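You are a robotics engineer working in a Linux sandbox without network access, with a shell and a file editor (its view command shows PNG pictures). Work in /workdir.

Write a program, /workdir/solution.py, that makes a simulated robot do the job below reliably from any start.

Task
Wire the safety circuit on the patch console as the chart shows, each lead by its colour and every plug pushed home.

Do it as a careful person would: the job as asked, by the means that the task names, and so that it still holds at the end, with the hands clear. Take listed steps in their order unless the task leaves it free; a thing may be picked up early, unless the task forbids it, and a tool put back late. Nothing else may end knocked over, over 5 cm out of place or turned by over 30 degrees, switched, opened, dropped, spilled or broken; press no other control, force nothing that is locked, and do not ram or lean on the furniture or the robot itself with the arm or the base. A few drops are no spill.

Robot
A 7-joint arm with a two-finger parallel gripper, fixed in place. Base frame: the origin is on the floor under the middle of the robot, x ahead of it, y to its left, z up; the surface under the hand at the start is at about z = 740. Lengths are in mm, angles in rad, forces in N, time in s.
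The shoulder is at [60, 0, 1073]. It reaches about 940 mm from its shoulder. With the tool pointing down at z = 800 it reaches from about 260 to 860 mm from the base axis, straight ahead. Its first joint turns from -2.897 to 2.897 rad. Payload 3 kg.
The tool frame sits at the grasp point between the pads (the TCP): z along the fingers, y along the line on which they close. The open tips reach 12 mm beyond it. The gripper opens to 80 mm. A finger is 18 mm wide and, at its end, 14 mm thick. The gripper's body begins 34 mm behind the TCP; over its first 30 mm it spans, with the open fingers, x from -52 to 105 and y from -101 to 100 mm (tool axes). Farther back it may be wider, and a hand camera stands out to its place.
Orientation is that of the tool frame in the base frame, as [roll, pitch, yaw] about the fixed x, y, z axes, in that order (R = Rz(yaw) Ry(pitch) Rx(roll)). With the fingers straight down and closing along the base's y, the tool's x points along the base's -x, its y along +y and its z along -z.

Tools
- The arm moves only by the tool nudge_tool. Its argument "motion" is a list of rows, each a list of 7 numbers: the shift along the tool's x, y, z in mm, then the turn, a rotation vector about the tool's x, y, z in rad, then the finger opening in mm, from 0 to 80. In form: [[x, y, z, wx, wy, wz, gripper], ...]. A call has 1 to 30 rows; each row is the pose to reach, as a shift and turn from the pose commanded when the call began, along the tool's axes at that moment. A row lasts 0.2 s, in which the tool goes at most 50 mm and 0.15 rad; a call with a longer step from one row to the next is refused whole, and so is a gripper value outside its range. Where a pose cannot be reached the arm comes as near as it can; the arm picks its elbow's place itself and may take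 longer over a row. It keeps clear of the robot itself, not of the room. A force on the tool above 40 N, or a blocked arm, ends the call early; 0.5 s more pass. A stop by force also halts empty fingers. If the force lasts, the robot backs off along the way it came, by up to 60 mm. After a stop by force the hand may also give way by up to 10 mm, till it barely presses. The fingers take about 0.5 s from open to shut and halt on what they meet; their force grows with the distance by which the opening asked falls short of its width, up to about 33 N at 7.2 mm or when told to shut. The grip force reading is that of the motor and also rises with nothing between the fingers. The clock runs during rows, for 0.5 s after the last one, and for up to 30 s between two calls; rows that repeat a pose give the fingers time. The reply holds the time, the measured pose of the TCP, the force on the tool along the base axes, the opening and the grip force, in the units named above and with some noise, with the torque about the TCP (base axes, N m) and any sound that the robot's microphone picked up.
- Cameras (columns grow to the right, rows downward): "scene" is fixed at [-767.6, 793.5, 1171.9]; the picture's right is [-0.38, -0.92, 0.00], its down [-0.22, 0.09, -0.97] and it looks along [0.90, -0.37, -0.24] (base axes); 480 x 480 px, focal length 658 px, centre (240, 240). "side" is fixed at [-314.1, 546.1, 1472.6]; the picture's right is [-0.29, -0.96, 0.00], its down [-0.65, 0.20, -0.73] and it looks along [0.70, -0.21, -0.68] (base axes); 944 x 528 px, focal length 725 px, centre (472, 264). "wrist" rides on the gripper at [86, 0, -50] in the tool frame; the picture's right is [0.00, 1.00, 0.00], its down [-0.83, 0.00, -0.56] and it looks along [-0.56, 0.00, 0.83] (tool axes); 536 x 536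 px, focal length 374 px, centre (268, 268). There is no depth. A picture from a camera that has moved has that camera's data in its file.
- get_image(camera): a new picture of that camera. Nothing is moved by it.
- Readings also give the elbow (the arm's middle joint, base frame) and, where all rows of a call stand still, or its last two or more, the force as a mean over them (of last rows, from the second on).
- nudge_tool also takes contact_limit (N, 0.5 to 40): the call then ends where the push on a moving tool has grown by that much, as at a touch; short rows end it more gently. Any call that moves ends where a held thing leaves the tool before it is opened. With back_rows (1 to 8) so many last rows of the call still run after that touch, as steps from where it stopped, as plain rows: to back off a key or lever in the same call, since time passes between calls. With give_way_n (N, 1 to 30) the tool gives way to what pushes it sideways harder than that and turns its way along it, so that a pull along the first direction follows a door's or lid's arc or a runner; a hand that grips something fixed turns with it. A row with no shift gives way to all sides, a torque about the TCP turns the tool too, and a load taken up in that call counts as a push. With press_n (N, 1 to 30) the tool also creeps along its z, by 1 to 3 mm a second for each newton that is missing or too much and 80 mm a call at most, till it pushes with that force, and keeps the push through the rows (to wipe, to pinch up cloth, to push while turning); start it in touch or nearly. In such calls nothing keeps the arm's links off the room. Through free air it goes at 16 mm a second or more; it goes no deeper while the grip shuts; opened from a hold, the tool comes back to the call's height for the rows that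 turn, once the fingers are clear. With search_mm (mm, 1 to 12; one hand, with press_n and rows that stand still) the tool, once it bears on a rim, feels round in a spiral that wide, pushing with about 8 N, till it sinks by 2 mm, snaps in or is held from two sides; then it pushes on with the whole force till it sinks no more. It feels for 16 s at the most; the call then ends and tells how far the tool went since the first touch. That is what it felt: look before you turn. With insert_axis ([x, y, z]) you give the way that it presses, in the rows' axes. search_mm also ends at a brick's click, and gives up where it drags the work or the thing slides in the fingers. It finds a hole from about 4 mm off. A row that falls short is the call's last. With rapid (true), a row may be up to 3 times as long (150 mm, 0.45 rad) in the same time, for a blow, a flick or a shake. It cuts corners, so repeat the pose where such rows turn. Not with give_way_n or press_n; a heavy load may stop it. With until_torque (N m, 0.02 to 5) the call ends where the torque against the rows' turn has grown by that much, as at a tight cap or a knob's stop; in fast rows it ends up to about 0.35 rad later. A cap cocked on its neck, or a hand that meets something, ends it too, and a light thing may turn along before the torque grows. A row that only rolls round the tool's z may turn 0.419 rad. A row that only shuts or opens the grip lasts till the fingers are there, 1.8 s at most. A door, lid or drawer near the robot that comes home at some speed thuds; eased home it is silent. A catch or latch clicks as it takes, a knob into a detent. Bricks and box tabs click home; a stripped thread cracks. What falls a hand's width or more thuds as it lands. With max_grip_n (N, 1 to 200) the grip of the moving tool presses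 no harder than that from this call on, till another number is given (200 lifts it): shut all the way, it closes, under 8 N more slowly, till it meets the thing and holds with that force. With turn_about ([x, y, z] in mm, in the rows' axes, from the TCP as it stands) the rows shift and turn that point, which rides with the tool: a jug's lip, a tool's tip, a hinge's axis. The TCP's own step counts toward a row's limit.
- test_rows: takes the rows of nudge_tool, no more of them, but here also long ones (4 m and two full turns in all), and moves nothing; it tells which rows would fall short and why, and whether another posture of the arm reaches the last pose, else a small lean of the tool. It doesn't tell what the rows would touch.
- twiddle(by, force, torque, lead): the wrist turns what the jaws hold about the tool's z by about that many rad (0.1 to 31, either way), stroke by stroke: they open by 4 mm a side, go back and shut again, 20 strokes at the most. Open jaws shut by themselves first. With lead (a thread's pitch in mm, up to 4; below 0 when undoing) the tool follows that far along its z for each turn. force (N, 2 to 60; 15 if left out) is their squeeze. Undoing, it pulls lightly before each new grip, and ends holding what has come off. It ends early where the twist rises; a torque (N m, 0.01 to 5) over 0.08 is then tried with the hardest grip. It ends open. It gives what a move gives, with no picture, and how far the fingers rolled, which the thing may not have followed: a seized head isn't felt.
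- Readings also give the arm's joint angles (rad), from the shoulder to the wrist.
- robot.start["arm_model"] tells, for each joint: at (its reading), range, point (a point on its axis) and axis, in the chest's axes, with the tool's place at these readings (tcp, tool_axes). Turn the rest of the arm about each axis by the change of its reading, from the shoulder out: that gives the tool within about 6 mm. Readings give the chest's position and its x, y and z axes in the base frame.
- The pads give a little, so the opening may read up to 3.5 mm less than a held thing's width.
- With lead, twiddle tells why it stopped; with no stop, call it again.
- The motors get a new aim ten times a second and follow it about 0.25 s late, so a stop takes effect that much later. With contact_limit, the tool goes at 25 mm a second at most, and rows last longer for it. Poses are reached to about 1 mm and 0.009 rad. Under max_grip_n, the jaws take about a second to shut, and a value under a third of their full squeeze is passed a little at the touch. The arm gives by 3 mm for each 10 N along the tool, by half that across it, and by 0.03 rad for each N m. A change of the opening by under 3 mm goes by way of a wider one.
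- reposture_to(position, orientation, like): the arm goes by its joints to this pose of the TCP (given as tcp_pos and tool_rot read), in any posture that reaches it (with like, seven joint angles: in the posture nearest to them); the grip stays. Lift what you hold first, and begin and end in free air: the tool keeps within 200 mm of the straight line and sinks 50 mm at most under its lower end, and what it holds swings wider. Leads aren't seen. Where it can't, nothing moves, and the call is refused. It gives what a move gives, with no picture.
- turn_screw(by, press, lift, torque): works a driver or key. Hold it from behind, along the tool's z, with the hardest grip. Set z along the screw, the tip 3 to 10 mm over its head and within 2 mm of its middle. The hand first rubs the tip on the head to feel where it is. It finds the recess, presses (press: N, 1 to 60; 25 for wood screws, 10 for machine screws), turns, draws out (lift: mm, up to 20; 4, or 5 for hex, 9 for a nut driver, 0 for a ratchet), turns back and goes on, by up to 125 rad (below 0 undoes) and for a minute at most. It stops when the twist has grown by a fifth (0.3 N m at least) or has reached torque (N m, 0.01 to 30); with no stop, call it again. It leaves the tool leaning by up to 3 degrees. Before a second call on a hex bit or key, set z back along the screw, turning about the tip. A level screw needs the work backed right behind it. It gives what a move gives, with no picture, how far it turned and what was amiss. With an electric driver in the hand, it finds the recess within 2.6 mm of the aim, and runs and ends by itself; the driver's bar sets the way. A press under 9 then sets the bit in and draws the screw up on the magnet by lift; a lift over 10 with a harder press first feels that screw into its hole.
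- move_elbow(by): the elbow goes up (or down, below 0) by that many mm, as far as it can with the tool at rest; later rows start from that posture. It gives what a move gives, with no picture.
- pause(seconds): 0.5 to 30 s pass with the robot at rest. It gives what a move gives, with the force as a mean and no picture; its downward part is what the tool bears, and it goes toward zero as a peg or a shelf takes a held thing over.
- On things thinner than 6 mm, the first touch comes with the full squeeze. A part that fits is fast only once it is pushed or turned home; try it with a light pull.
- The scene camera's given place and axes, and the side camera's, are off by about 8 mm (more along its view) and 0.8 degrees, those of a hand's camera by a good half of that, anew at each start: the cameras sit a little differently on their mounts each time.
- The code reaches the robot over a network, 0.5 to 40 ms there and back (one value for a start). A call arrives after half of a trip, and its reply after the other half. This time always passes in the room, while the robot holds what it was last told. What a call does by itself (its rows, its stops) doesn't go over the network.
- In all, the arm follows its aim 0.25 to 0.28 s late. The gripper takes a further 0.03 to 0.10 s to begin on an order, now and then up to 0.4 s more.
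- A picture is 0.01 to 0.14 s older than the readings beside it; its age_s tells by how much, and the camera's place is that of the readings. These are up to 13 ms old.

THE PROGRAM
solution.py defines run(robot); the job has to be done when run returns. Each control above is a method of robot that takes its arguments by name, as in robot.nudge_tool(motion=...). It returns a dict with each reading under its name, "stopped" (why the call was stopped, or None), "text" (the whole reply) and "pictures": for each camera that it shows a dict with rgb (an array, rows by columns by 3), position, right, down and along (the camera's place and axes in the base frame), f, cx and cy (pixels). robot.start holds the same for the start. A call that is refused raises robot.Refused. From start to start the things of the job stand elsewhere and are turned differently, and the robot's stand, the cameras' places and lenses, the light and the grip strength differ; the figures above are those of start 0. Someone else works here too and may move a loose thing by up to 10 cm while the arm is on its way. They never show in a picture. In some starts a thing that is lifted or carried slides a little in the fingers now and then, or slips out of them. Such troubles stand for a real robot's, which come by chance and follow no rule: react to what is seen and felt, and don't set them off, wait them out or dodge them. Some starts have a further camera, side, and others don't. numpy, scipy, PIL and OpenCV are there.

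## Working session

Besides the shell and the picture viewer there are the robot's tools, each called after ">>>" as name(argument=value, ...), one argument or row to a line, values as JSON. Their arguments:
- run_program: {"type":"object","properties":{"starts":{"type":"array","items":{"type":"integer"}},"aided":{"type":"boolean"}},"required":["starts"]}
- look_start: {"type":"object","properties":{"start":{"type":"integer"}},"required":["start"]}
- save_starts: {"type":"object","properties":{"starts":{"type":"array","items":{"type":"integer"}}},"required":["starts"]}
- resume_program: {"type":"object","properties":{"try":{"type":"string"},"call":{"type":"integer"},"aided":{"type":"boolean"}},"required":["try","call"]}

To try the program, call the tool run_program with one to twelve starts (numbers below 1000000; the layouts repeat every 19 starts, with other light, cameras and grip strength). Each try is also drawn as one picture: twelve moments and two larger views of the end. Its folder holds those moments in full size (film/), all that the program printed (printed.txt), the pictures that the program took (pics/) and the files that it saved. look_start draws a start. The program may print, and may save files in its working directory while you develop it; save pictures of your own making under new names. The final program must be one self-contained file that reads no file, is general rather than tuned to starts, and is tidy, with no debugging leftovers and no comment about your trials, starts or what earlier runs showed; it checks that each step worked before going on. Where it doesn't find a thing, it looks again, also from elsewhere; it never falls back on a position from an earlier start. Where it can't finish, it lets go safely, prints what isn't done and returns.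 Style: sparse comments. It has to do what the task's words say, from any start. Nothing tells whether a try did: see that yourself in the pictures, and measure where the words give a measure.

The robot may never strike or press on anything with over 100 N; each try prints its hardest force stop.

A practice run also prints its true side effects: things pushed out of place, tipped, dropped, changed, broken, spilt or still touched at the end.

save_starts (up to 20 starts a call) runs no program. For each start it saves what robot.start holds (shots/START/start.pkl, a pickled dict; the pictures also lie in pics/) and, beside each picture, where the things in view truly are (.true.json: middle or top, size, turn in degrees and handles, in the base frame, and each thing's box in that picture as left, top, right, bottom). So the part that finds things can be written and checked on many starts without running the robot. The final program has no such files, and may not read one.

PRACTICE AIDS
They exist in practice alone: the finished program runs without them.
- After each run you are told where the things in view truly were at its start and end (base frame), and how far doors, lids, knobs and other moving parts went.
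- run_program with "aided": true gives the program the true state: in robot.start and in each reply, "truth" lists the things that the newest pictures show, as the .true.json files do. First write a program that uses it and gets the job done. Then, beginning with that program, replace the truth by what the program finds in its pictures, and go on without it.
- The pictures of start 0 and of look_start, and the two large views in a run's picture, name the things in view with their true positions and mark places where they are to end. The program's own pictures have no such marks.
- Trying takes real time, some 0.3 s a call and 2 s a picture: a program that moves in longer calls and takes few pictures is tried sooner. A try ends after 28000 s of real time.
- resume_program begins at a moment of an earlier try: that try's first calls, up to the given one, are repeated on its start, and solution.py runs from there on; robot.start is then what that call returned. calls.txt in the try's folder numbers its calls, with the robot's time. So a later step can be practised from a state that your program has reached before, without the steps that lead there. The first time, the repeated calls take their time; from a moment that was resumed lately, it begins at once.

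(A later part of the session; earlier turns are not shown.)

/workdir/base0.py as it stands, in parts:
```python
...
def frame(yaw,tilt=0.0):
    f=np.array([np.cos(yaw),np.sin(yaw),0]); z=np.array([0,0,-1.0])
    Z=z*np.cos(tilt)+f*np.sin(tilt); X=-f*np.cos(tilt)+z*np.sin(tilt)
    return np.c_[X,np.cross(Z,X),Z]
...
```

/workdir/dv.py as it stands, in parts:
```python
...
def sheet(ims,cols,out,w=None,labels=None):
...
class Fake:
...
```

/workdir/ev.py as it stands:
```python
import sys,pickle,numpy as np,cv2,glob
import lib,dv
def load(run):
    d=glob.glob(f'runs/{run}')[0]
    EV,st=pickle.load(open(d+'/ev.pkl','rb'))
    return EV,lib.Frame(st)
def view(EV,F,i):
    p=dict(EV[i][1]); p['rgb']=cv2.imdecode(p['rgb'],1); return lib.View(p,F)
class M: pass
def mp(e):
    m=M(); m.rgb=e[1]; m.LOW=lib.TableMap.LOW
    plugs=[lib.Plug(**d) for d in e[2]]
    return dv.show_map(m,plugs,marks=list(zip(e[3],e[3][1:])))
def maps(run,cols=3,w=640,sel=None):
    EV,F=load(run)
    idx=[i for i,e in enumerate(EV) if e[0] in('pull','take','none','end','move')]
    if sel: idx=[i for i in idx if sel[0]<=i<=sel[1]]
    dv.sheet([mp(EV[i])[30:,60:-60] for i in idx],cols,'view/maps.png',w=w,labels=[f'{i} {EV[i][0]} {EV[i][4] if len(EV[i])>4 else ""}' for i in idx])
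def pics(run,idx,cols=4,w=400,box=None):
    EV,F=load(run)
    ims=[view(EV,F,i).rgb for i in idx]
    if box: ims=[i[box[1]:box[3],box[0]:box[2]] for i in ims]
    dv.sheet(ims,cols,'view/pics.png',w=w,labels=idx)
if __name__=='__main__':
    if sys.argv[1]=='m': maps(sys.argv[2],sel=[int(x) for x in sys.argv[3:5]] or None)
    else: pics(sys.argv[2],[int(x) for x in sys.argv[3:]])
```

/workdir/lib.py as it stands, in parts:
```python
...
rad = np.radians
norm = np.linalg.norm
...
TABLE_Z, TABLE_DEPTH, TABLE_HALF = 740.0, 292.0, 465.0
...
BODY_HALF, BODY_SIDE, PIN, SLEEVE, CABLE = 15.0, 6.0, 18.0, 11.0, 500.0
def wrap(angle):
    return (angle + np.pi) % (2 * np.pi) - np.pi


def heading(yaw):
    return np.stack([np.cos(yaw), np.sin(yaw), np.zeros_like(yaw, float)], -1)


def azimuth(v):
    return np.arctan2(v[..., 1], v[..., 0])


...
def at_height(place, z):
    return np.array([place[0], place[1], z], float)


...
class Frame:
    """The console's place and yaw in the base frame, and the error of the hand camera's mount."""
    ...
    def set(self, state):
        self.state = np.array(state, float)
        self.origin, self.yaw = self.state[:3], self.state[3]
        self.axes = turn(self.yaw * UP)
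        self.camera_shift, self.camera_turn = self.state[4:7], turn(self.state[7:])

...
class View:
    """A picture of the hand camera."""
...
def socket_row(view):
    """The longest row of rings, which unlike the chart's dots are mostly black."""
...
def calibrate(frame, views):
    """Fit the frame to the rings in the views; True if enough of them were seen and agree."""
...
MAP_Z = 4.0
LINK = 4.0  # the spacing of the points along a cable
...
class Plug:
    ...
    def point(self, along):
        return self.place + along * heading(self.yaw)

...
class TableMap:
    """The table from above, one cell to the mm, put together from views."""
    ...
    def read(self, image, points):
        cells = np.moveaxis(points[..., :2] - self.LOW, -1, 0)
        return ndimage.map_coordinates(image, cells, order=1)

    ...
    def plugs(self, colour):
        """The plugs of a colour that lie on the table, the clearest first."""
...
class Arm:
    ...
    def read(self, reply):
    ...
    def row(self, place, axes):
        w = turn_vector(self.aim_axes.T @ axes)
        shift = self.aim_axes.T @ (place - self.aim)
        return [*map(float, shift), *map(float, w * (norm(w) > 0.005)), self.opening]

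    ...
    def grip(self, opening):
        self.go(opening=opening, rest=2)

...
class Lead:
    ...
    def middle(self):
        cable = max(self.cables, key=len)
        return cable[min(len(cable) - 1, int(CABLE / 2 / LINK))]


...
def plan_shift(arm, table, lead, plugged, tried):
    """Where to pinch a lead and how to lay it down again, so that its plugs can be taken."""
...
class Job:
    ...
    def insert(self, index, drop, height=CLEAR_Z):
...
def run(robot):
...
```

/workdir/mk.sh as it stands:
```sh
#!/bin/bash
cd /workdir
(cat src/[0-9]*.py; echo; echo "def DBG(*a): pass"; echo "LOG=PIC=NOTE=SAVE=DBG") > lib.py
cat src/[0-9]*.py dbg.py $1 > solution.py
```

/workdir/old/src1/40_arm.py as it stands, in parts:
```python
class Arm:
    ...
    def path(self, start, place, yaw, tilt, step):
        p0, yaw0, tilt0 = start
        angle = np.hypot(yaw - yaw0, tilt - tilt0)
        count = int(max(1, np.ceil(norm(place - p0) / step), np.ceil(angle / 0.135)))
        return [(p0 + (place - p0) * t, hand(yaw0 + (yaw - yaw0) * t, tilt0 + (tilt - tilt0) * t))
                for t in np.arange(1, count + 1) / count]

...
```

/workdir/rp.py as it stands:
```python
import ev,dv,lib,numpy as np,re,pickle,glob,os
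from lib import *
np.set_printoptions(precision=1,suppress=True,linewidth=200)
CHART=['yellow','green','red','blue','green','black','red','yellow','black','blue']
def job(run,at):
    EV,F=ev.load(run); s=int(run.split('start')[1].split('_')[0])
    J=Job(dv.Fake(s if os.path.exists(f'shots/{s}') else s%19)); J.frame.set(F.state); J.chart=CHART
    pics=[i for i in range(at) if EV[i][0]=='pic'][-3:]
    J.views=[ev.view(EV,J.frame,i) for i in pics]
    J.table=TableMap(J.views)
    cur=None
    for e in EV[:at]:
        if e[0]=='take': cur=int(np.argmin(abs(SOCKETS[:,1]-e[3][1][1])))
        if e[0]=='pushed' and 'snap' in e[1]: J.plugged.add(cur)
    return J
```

```bash
cd /workdir && python - <<'EOF'
import glob,dv,cv2
fs=sorted(glob.glob('runs/026_start320/pics/*_wrist.png'))
idx=[30,34,38,42,45,47,50,52,55,57,62,66]
ims=[cv2.imread(fs[i])[...,::-1].copy() for i in idx]
dv.sheet(ims,4,'view/pics.png',w=400,labels=[str(i) for i in idx])
EOF
```

```text
(no output)
```

View /workdir/view/pics.png

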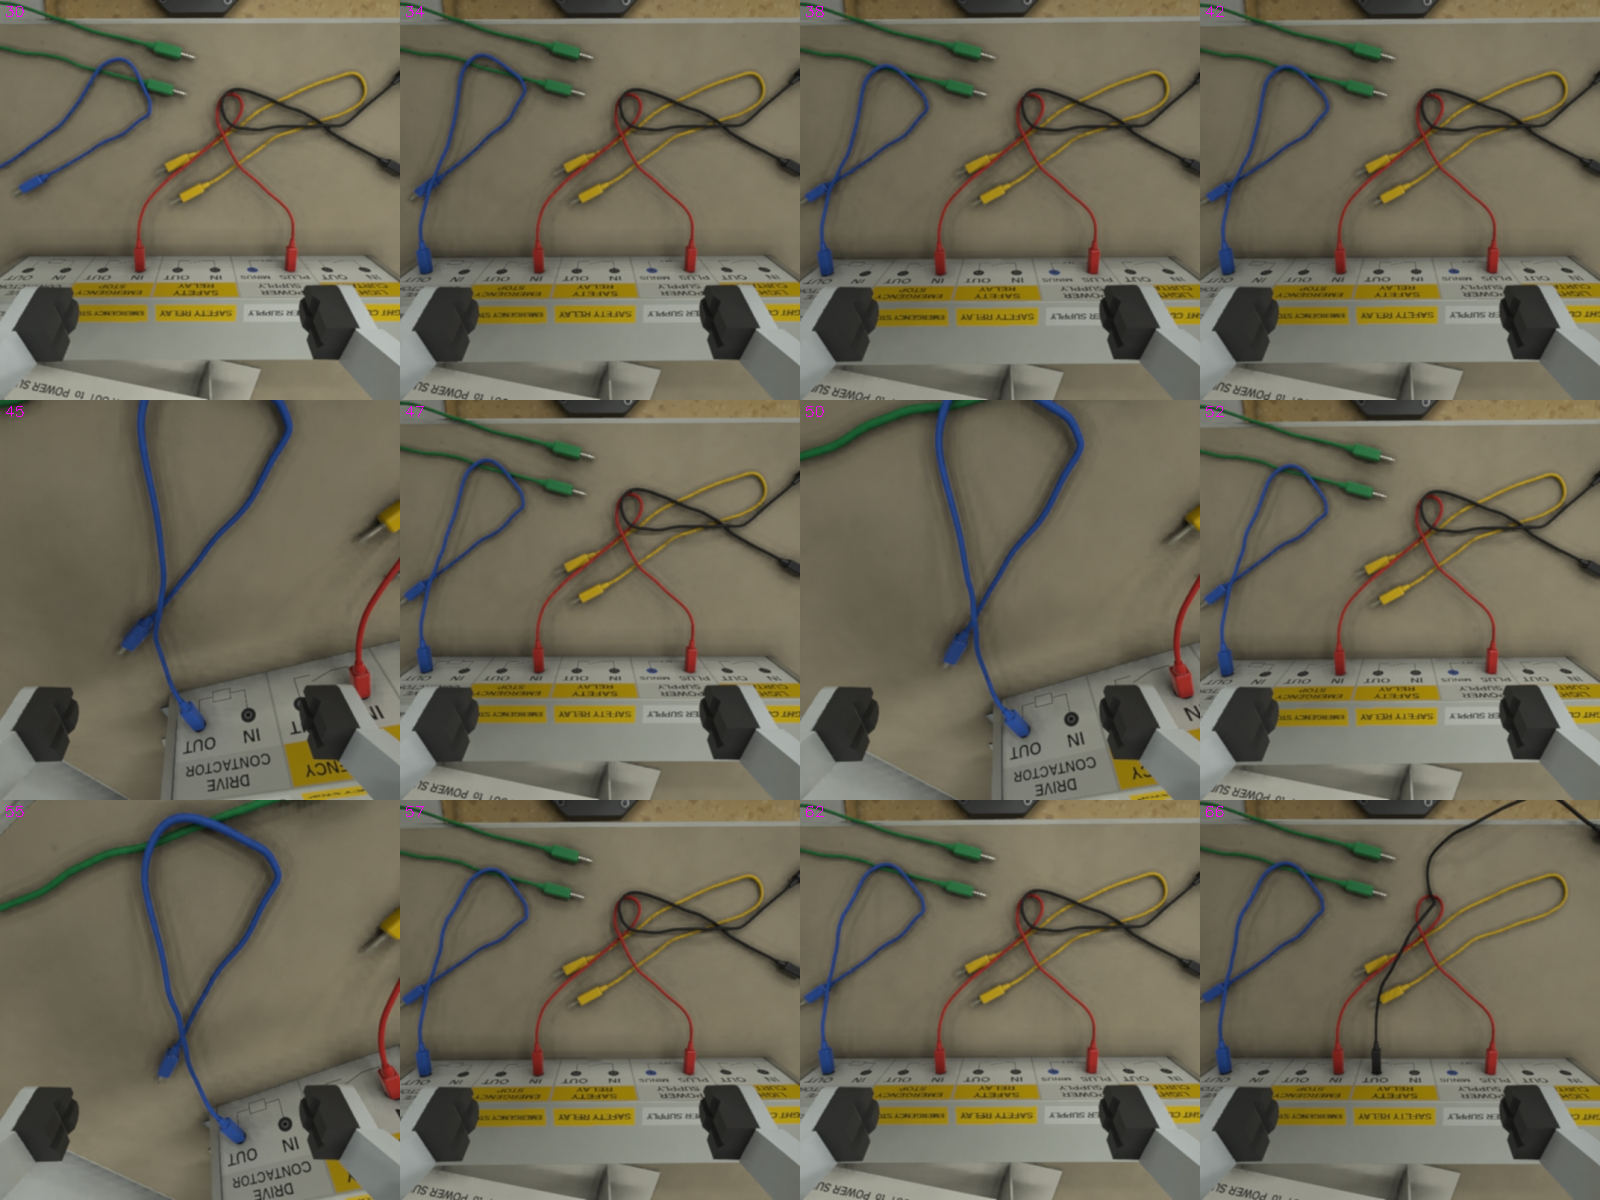

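```bash
cd /workdir && ./mk.sh && python fin.py >/dev/null && cat > clean_rp.py <<'EOF'
import glob,json,cv2,numpy as np,dv,lib,os
from lib import *
from rp import CHART
np.set_printoptions(precision=1,suppress=True,linewidth=200)
def load(run):
    fs=sorted(glob.glob(f'runs/{run}/pics/*_wrist.png')); F=Frame(); V=[]
    for f in fs:
        p=json.load(open(f[:-4]+'.json')); p=p.get('camera',p) if isinstance(p.get('camera'),dict) else p
        p['rgb']=cv2.imread(f)[...,::-1]; V.append(p)
    return V
EOF
cat runs/026_start320/pics/002_wrist.json; echo; grep -n "class Fake" -A12 dv.py
```

```text
{"position": [351.3, 351.1, 1160.7], "right": [-0.7187, 0.6953, -0.0027], "down": [0.5117, 0.5315, 0.6751], "along": [0.4708, 0.4837, -0.7378], "f": 373.5, "cx": 268.0, "cy": 268.0, "age_s": 0.053}
46:class Fake:
47-    def __init__(s,n): s.start=load(n)
```

```bash
cd /workdir && cat >> clean_rp.py <<'EOF'
def job(run):
    P=load(run); s=int(run.split('start')[1].split('_')[0])
    J=Job(dv.Fake(s%19)); J.chart=CHART
    V=[View(p,J.frame) for p in P]
    rows=[socket_row(v) for v in V[:4]]; row=[r for r in rows if r.count>=8 and r.span==9][-1]
    J.frame.set([*row.middle[:2],TABLE_Z,row.facing,*np.zeros(6)])
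    print('calibrated',calibrate(J.frame,V[2:9]))
    return J,V
EOF
python - <<'EOF'
from clean_rp import *
J,V=job('026_start320')
J.plugged={2,6,9}
ims=[]
for k in (33,41,46,51,56):
    J.table=T=TableMap(V[k:k+3])
    lead=J.lead('blue')
    plan=plan_shift(J.arm,T,lead,J.plugged,lambda p:0)
    print(k,[(p.place,round(p.score,2)) for p in lead.plugs],[len(c)*4 for c in lead.cables],plan and plan[0],plan and plan[1])
    im=cv2.resize(T.rgb,None,fx=2,fy=2)
    def px(p): return tuple(int(v) for v in ((p[:2]-T.LOW)*2)[::-1])
    for c in lead.cables:
        for i,p in enumerate(c): cv2.circle(im,px(p),2,(255,min(255,2*i),0),-1)
    if plan: cv2.circle(im,px(plan[0].grip.place),9,(255,255,255),2)
    ims.append(im[:,200:900].copy())
dv.sheet(ims,5,'view/pics.png',w=380,labels=list('abcde'))
EOF
```

```text
calibrated True
33 [(array([-102.8, -222.5,    6. ]), 0.9)] [504] Pinch(grip=Grip(place=array([-152.3, -152.3,   14.4]), yaw=np.float64(-0.8961597522314042), tilt=np.float64(0.13962634015954636), opening=np.float64(16.0), cost=np.float64(0.0)), length=np.float64(60.0), along=np.float64(-0.8961597522314042)) [[-127. -340.  164.]
 [-127. -340.  114.]
 [-231. -340.   40.]]
41 [(array([ -97.2, -238. ,    6. ]), 0.94)] [448] Pinch(grip=Grip(place=array([-167.8, -180.6,   14.4]), yaw=np.float64(-0.3779169022413704), tilt=np.float64(0.13962634015954636), opening=np.float64(16.0), cost=np.float64(0.5333333333333333)), length=np.float64(68.0), along=np.float64(-0.3779169022413702)) [[-112. -340.  172.]
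 [-112. -340.  122.]
 [-224. -340.   40.]]
46 [(array([ -96.1, -239.4,    6. ]), 0.94)] [504] Pinch(grip=Grip(place=array([-170.7, -186.8,   14.4]), yaw=np.float64(-0.452670344997701), tilt=np.float64(0.13962634015954636), opening=np.float64(16.0), cost=np.float64(0.5333333333333333)), length=np.float64(68.0), along=np.float64(-0.4526703449977008)) [[-112. -340.  172.]
 [-112. -340.  122.]
 [-224. -340.   40.]]
51 [(array([ -96.4, -239.4,    6. ]), 0.94)] [504] Pinch(grip=Grip(place=array([-164.6, -191.8,   14.4]), yaw=np.float64(-0.3214791414936835), tilt=np.float64(0.13962634015954636), opening=np.float64(16.0), cost=np.float64(0.0)), length=np.float64(60.0), along=np.float64(-0.3214791414936836)) [[-127. -340.  164.]
 [-127. -340.  114.]
 [-231. -340.   40.]]
56 [(array([ -95.9, -239.6,    6. ]), 0.94)] [452] Pinch(grip=Grip(place=array([-164.3, -193.2,   14.4]), yaw=np.float64(-0.2854494610682705), tilt=np.float64(0.13962634015954636), opening=np.float64(16.0), cost=np.float64(0.0)), length=np.float64(60.0), along=np.float64(-0.2854494610682704)) [[-127. -340.  164.]
 [-127. -340.  114.]
 [-231. -340.   40.]]
```

View /workdir/view/pics.png

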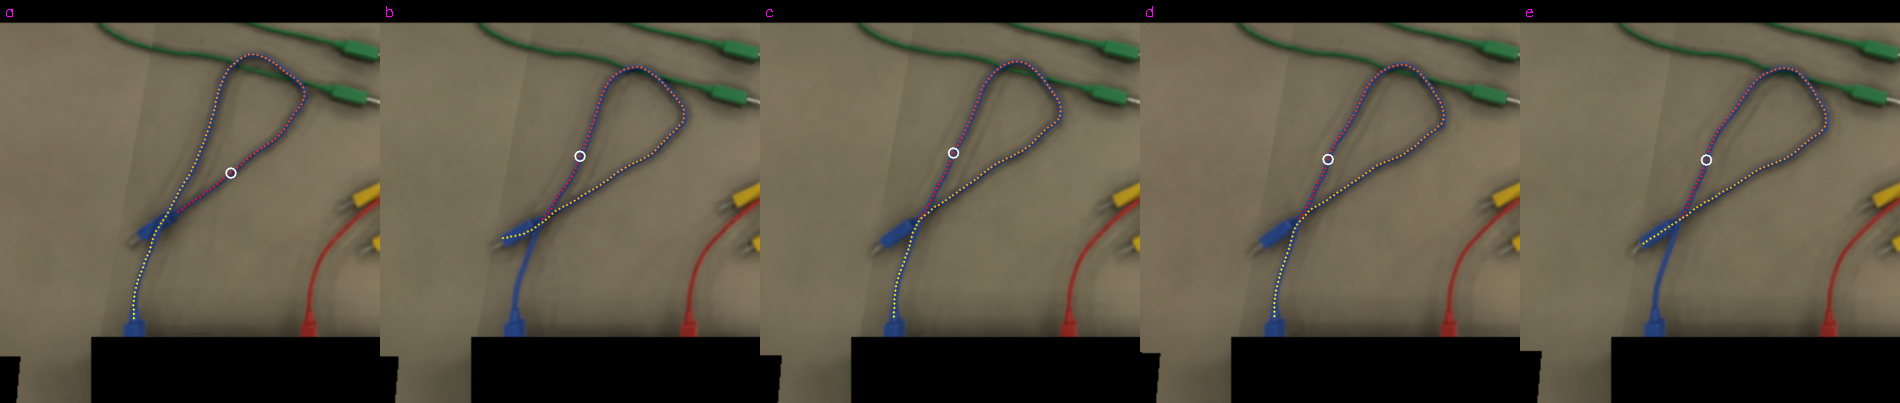

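```bash
cd /workdir && cat > /tmp/tr.py <<'EOF'
import sys; sys.path.insert(0,'/workdir')
from clean_rp import *
import time
def trace(self, colour, start, yaw, beam=60, cell=1.5, ang=0.2, bend=3, cap=1.0):
    evidence = cv2.GaussianBlur(self.evidence(colour), (0, 0), 1.0)
    bends = rad(np.arange(-24, 25, 6))
    paths, yaws, totals = at_height(start, MAP_Z)[None, None], np.array([yaw]), np.zeros(1)
    best, best_total = paths[0], 0.0
    for _ in range(int(CABLE / LINK)):
        new_yaws = (yaws[:, None] + bends).ravel()
        parents = np.repeat(np.arange(len(yaws)), len(bends))
        tips = paths[parents, -1] + LINK * heading(new_yaws)
        fresh = norm(paths[parents, :-3] - tips[:, None], axis=2).min(1, initial=np.inf) > 3
        gains = np.minimum(self.read(evidence, tips), cap*fresh) - 0.1 - bend * np.tile(bends, len(yaws)) ** 2
        order = np.argsort(-(totals[parents] + gains))
        cells = np.column_stack([tips[order, :2] / cell, new_yaws[order] / ang]).round()
        keep = order[np.sort(np.unique(cells, axis=0, return_index=True)[1])][:beam]
        paths = np.concatenate([paths[parents[keep]], tips[keep, None]], 1)
        yaws, totals = new_yaws[keep], totals[parents[keep]] + gains[keep]
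        if totals[0] > best_total:
            best, best_total = paths[0], totals[0]
        elif totals[0] < best_total - 5:
            break
    return best,best_total
if __name__=='__main__':
  J,V=job('026_start320'); J.plugged={2,6,9}
  Ts=[TableMap(V[k:k+3]) for k in (33,37,41,46,51,56,61)]
  pl=[]
  for T in Ts: J.table=T; pl.append(J.lead('blue').plugs[0])
  for kw in ({},dict(beam=150),dict(beam=300),dict(cap=0.8),dict(cap=0.8,beam=120),dict(cap=0.7),dict(bend=6),dict(bend=6,beam=120)):
    out=[];t=time.time()
    for T,p in zip(Ts,pl):
        c,s=trace(T,'blue',p.point(-26),p.yaw+np.pi,**kw)
        dev=np.degrees(wrap(azimuth(c[12]-c[0])-p.yaw-np.pi))
        out.append(f'{dev:4.0f}/{len(c)*4}/{s:.1f}')
    print(kw,*out,f'{(time.time()-t)/7:.2f}s')
EOF
python /tmp/tr.py
```

```text
calibrated True
{}    3/504/87.0   27/504/85.5   26/448/74.7   27/504/85.6   28/504/83.9   31/452/74.3   41/456/74.8 0.14s
{'beam': 150}    3/504/87.0   27/504/85.5   26/504/85.4   27/504/85.6   28/504/83.9   31/504/83.7   -1/504/87.7 0.37s
{'beam': 300}    3/504/87.0    1/504/86.1   26/504/85.4    1/504/85.7   -0/504/84.7   -1/504/84.8   -1/504/87.7 0.74s
{'cap': 0.8}    3/504/80.7   27/504/78.0   26/504/78.3   27/504/78.7   29/504/78.3   32/504/77.6   -1/504/81.0 0.14s
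{'cap': 0.8, 'beam': 120}    3/504/80.9    1/504/79.6    1/504/78.9    0/504/79.3   29/504/78.3   -1/504/79.1   -1/504/81.0 0.28s
{'cap': 0.7}    3/504/71.3    1/504/70.1    1/504/69.8    0/504/70.3   29/504/69.6   -1/504/70.3   -1/504/71.7 0.14s
{'bend': 6}    3/504/83.5   27/504/81.2   26/504/80.6   27/504/81.1   29/504/79.7   31/504/79.7   -1/504/84.1 0.14s
{'bend': 6, 'beam': 120}    3/504/83.5   27/504/81.2   26/504/80.6   27/504/81.1   29/504/79.7   31/504/79.7   -1/504/84.1 0.27s
```

```bash
cd /workdir && cat > /tmp/tr2.py <<'EOF'
import sys; sys.path.insert(0,'/workdir'); sys.path.insert(0,'/tmp')
from tr import *
import ev,pickle
from scipy.spatial import cKDTree
cases=[];n=0
for run in sorted(glob.glob('runs/024_start*'))+sorted(glob.glob('runs/021_start20*')):
    run=run[5:]; EV,F=ev.load(run)
    for at,e in enumerate(EV):
        if e[0]!='move': continue
        pics=[i for i in range(at) if EV[i][0]=='pic'][-3:]
        T=TableMap([ev.view(EV,F,i) for i in pics])
        for d in e[2]:
            p=Plug(**d); n+=1
            a,sa=trace(T,p.colour,p.point(-26),p.yaw+np.pi)
            b,sb=trace(T,p.colour,p.point(-26),p.yaw+np.pi,cap=0.7,beam=120)
            m=min(len(a),len(b),70)
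            if abs(min(len(a),90)-min(len(b),90))>8 or norm(a[:m]-b[:m],axis=1).max()>14:
                im=cv2.resize(T.rgb,None,fx=1.5,fy=1.5)
                def px(p): return tuple(int(v) for v in ((p[:2]-T.LOW)*1.5)[::-1])
                for q in a[:90:2]: cv2.circle(im,px(q),3,(255,0,255),1)
                for q in b[:90:2]: cv2.circle(im,px(q),1,(255,255,255),-1)
                cv2.putText(im,'a',px(a[min(len(a)-1,25)]),0,0.8,(255,0,255),2); cv2.putText(im,'b',px(b[min(len(b)-1,25)]),0,0.8,(255,255,255),2)
                cv2.circle(im,px(p.place),12,(0,255,255),1)
                c=int(np.clip(px(np.concatenate([a[:90],b[:90]]).mean(0))[0],270,im.shape[1]-270))
                cases.append((f'{run[9:]}:{at} {p.colour} {len(a)*4} {len(b)*4}',im[:480,c-270:c+270].copy()))
print(n,len(cases),[c[0] for c in cases])
pickle.dump(cases,open('/tmp/cases.pkl','wb'))
dv.sheet([c[1] for c in cases[:16]],4,'view/pics.png',w=460,labels=[c[0] for c in cases[:16]])
EOF
timeout 570 python /tmp/tr2.py
```

```text
788 21 ['306:94 black 504 504', '308:31 red 504 396', '308:94 black 504 504', '313:108 yellow 504 24', '316:8 black 4 504', '322:71 red 504 396', '322:89 green 504 504', '322:106 green 504 504', '322:149 green 504 504', '322:149 green 504 504', '322:170 green 504 500', '322:170 green 504 504', '322:170 yellow 504 504', '322:188 yellow 504 504', '322:250 yellow 144 468', '322:259 yellow 156 488', '322:267 yellow 156 484', '322:276 yellow 176 488', '200:57 black 96 504', '201:52 blue 196 504', '206:76 black 296 504']
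```

View /workdir/view/pics.png

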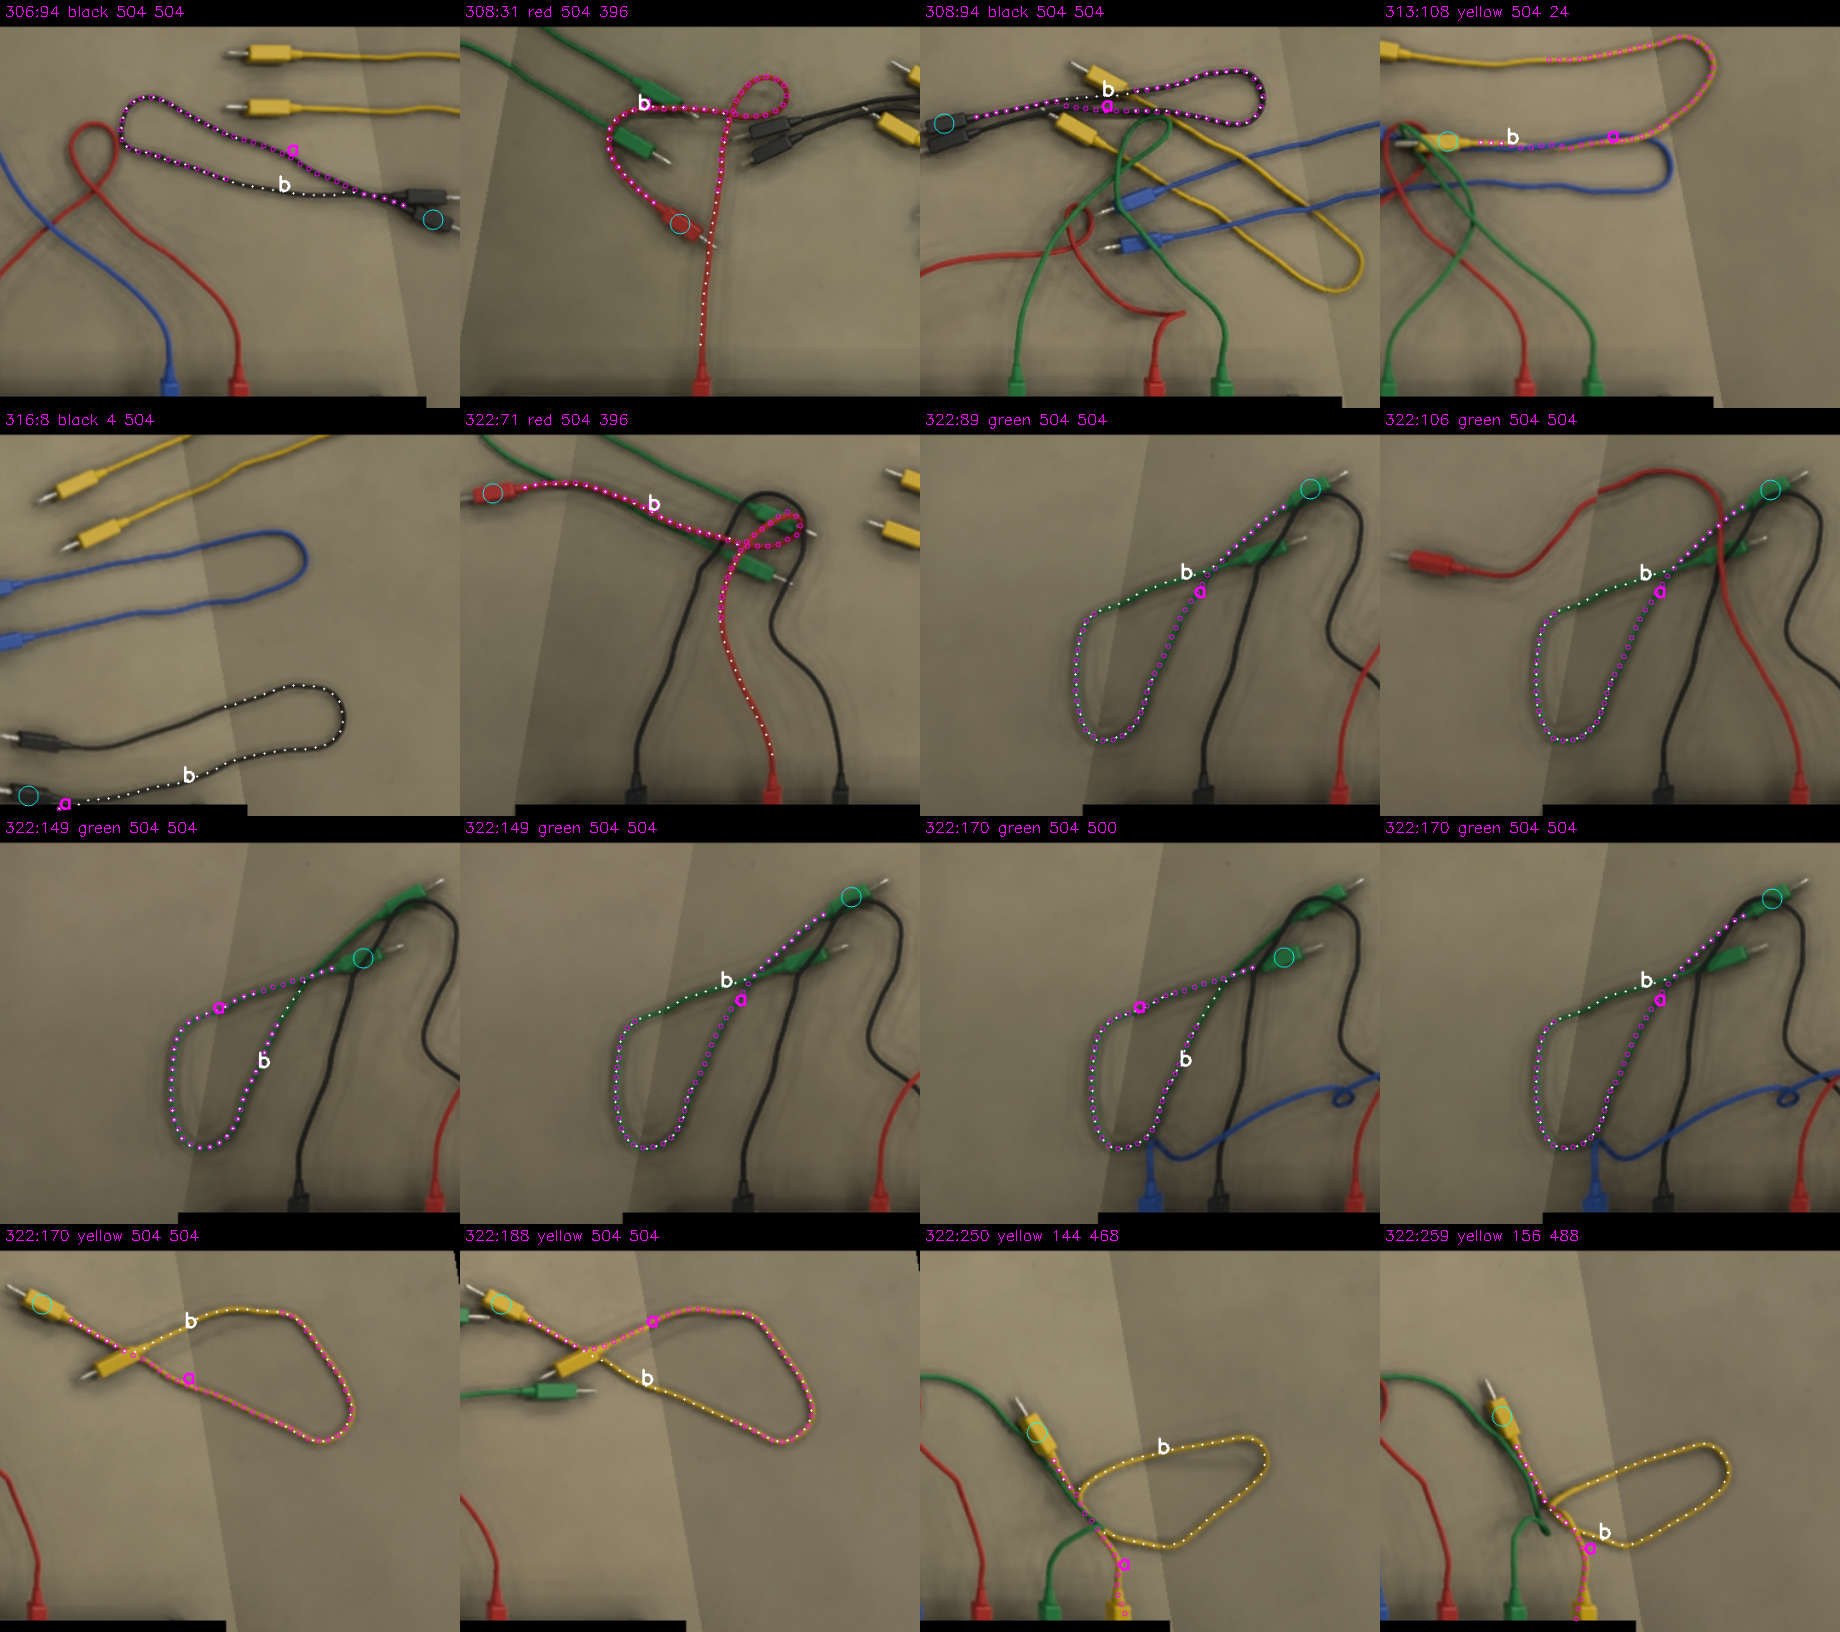

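```bash
cd /workdir && python fin.py && cmp solution.py old/final_a.py && cmp solution.py runs/026_start320/solution.py && echo same
```

```text
lines 1428 longest 120 dbg [] triple blank False
unused ['__init__', 'run']
undefined set()
same
```

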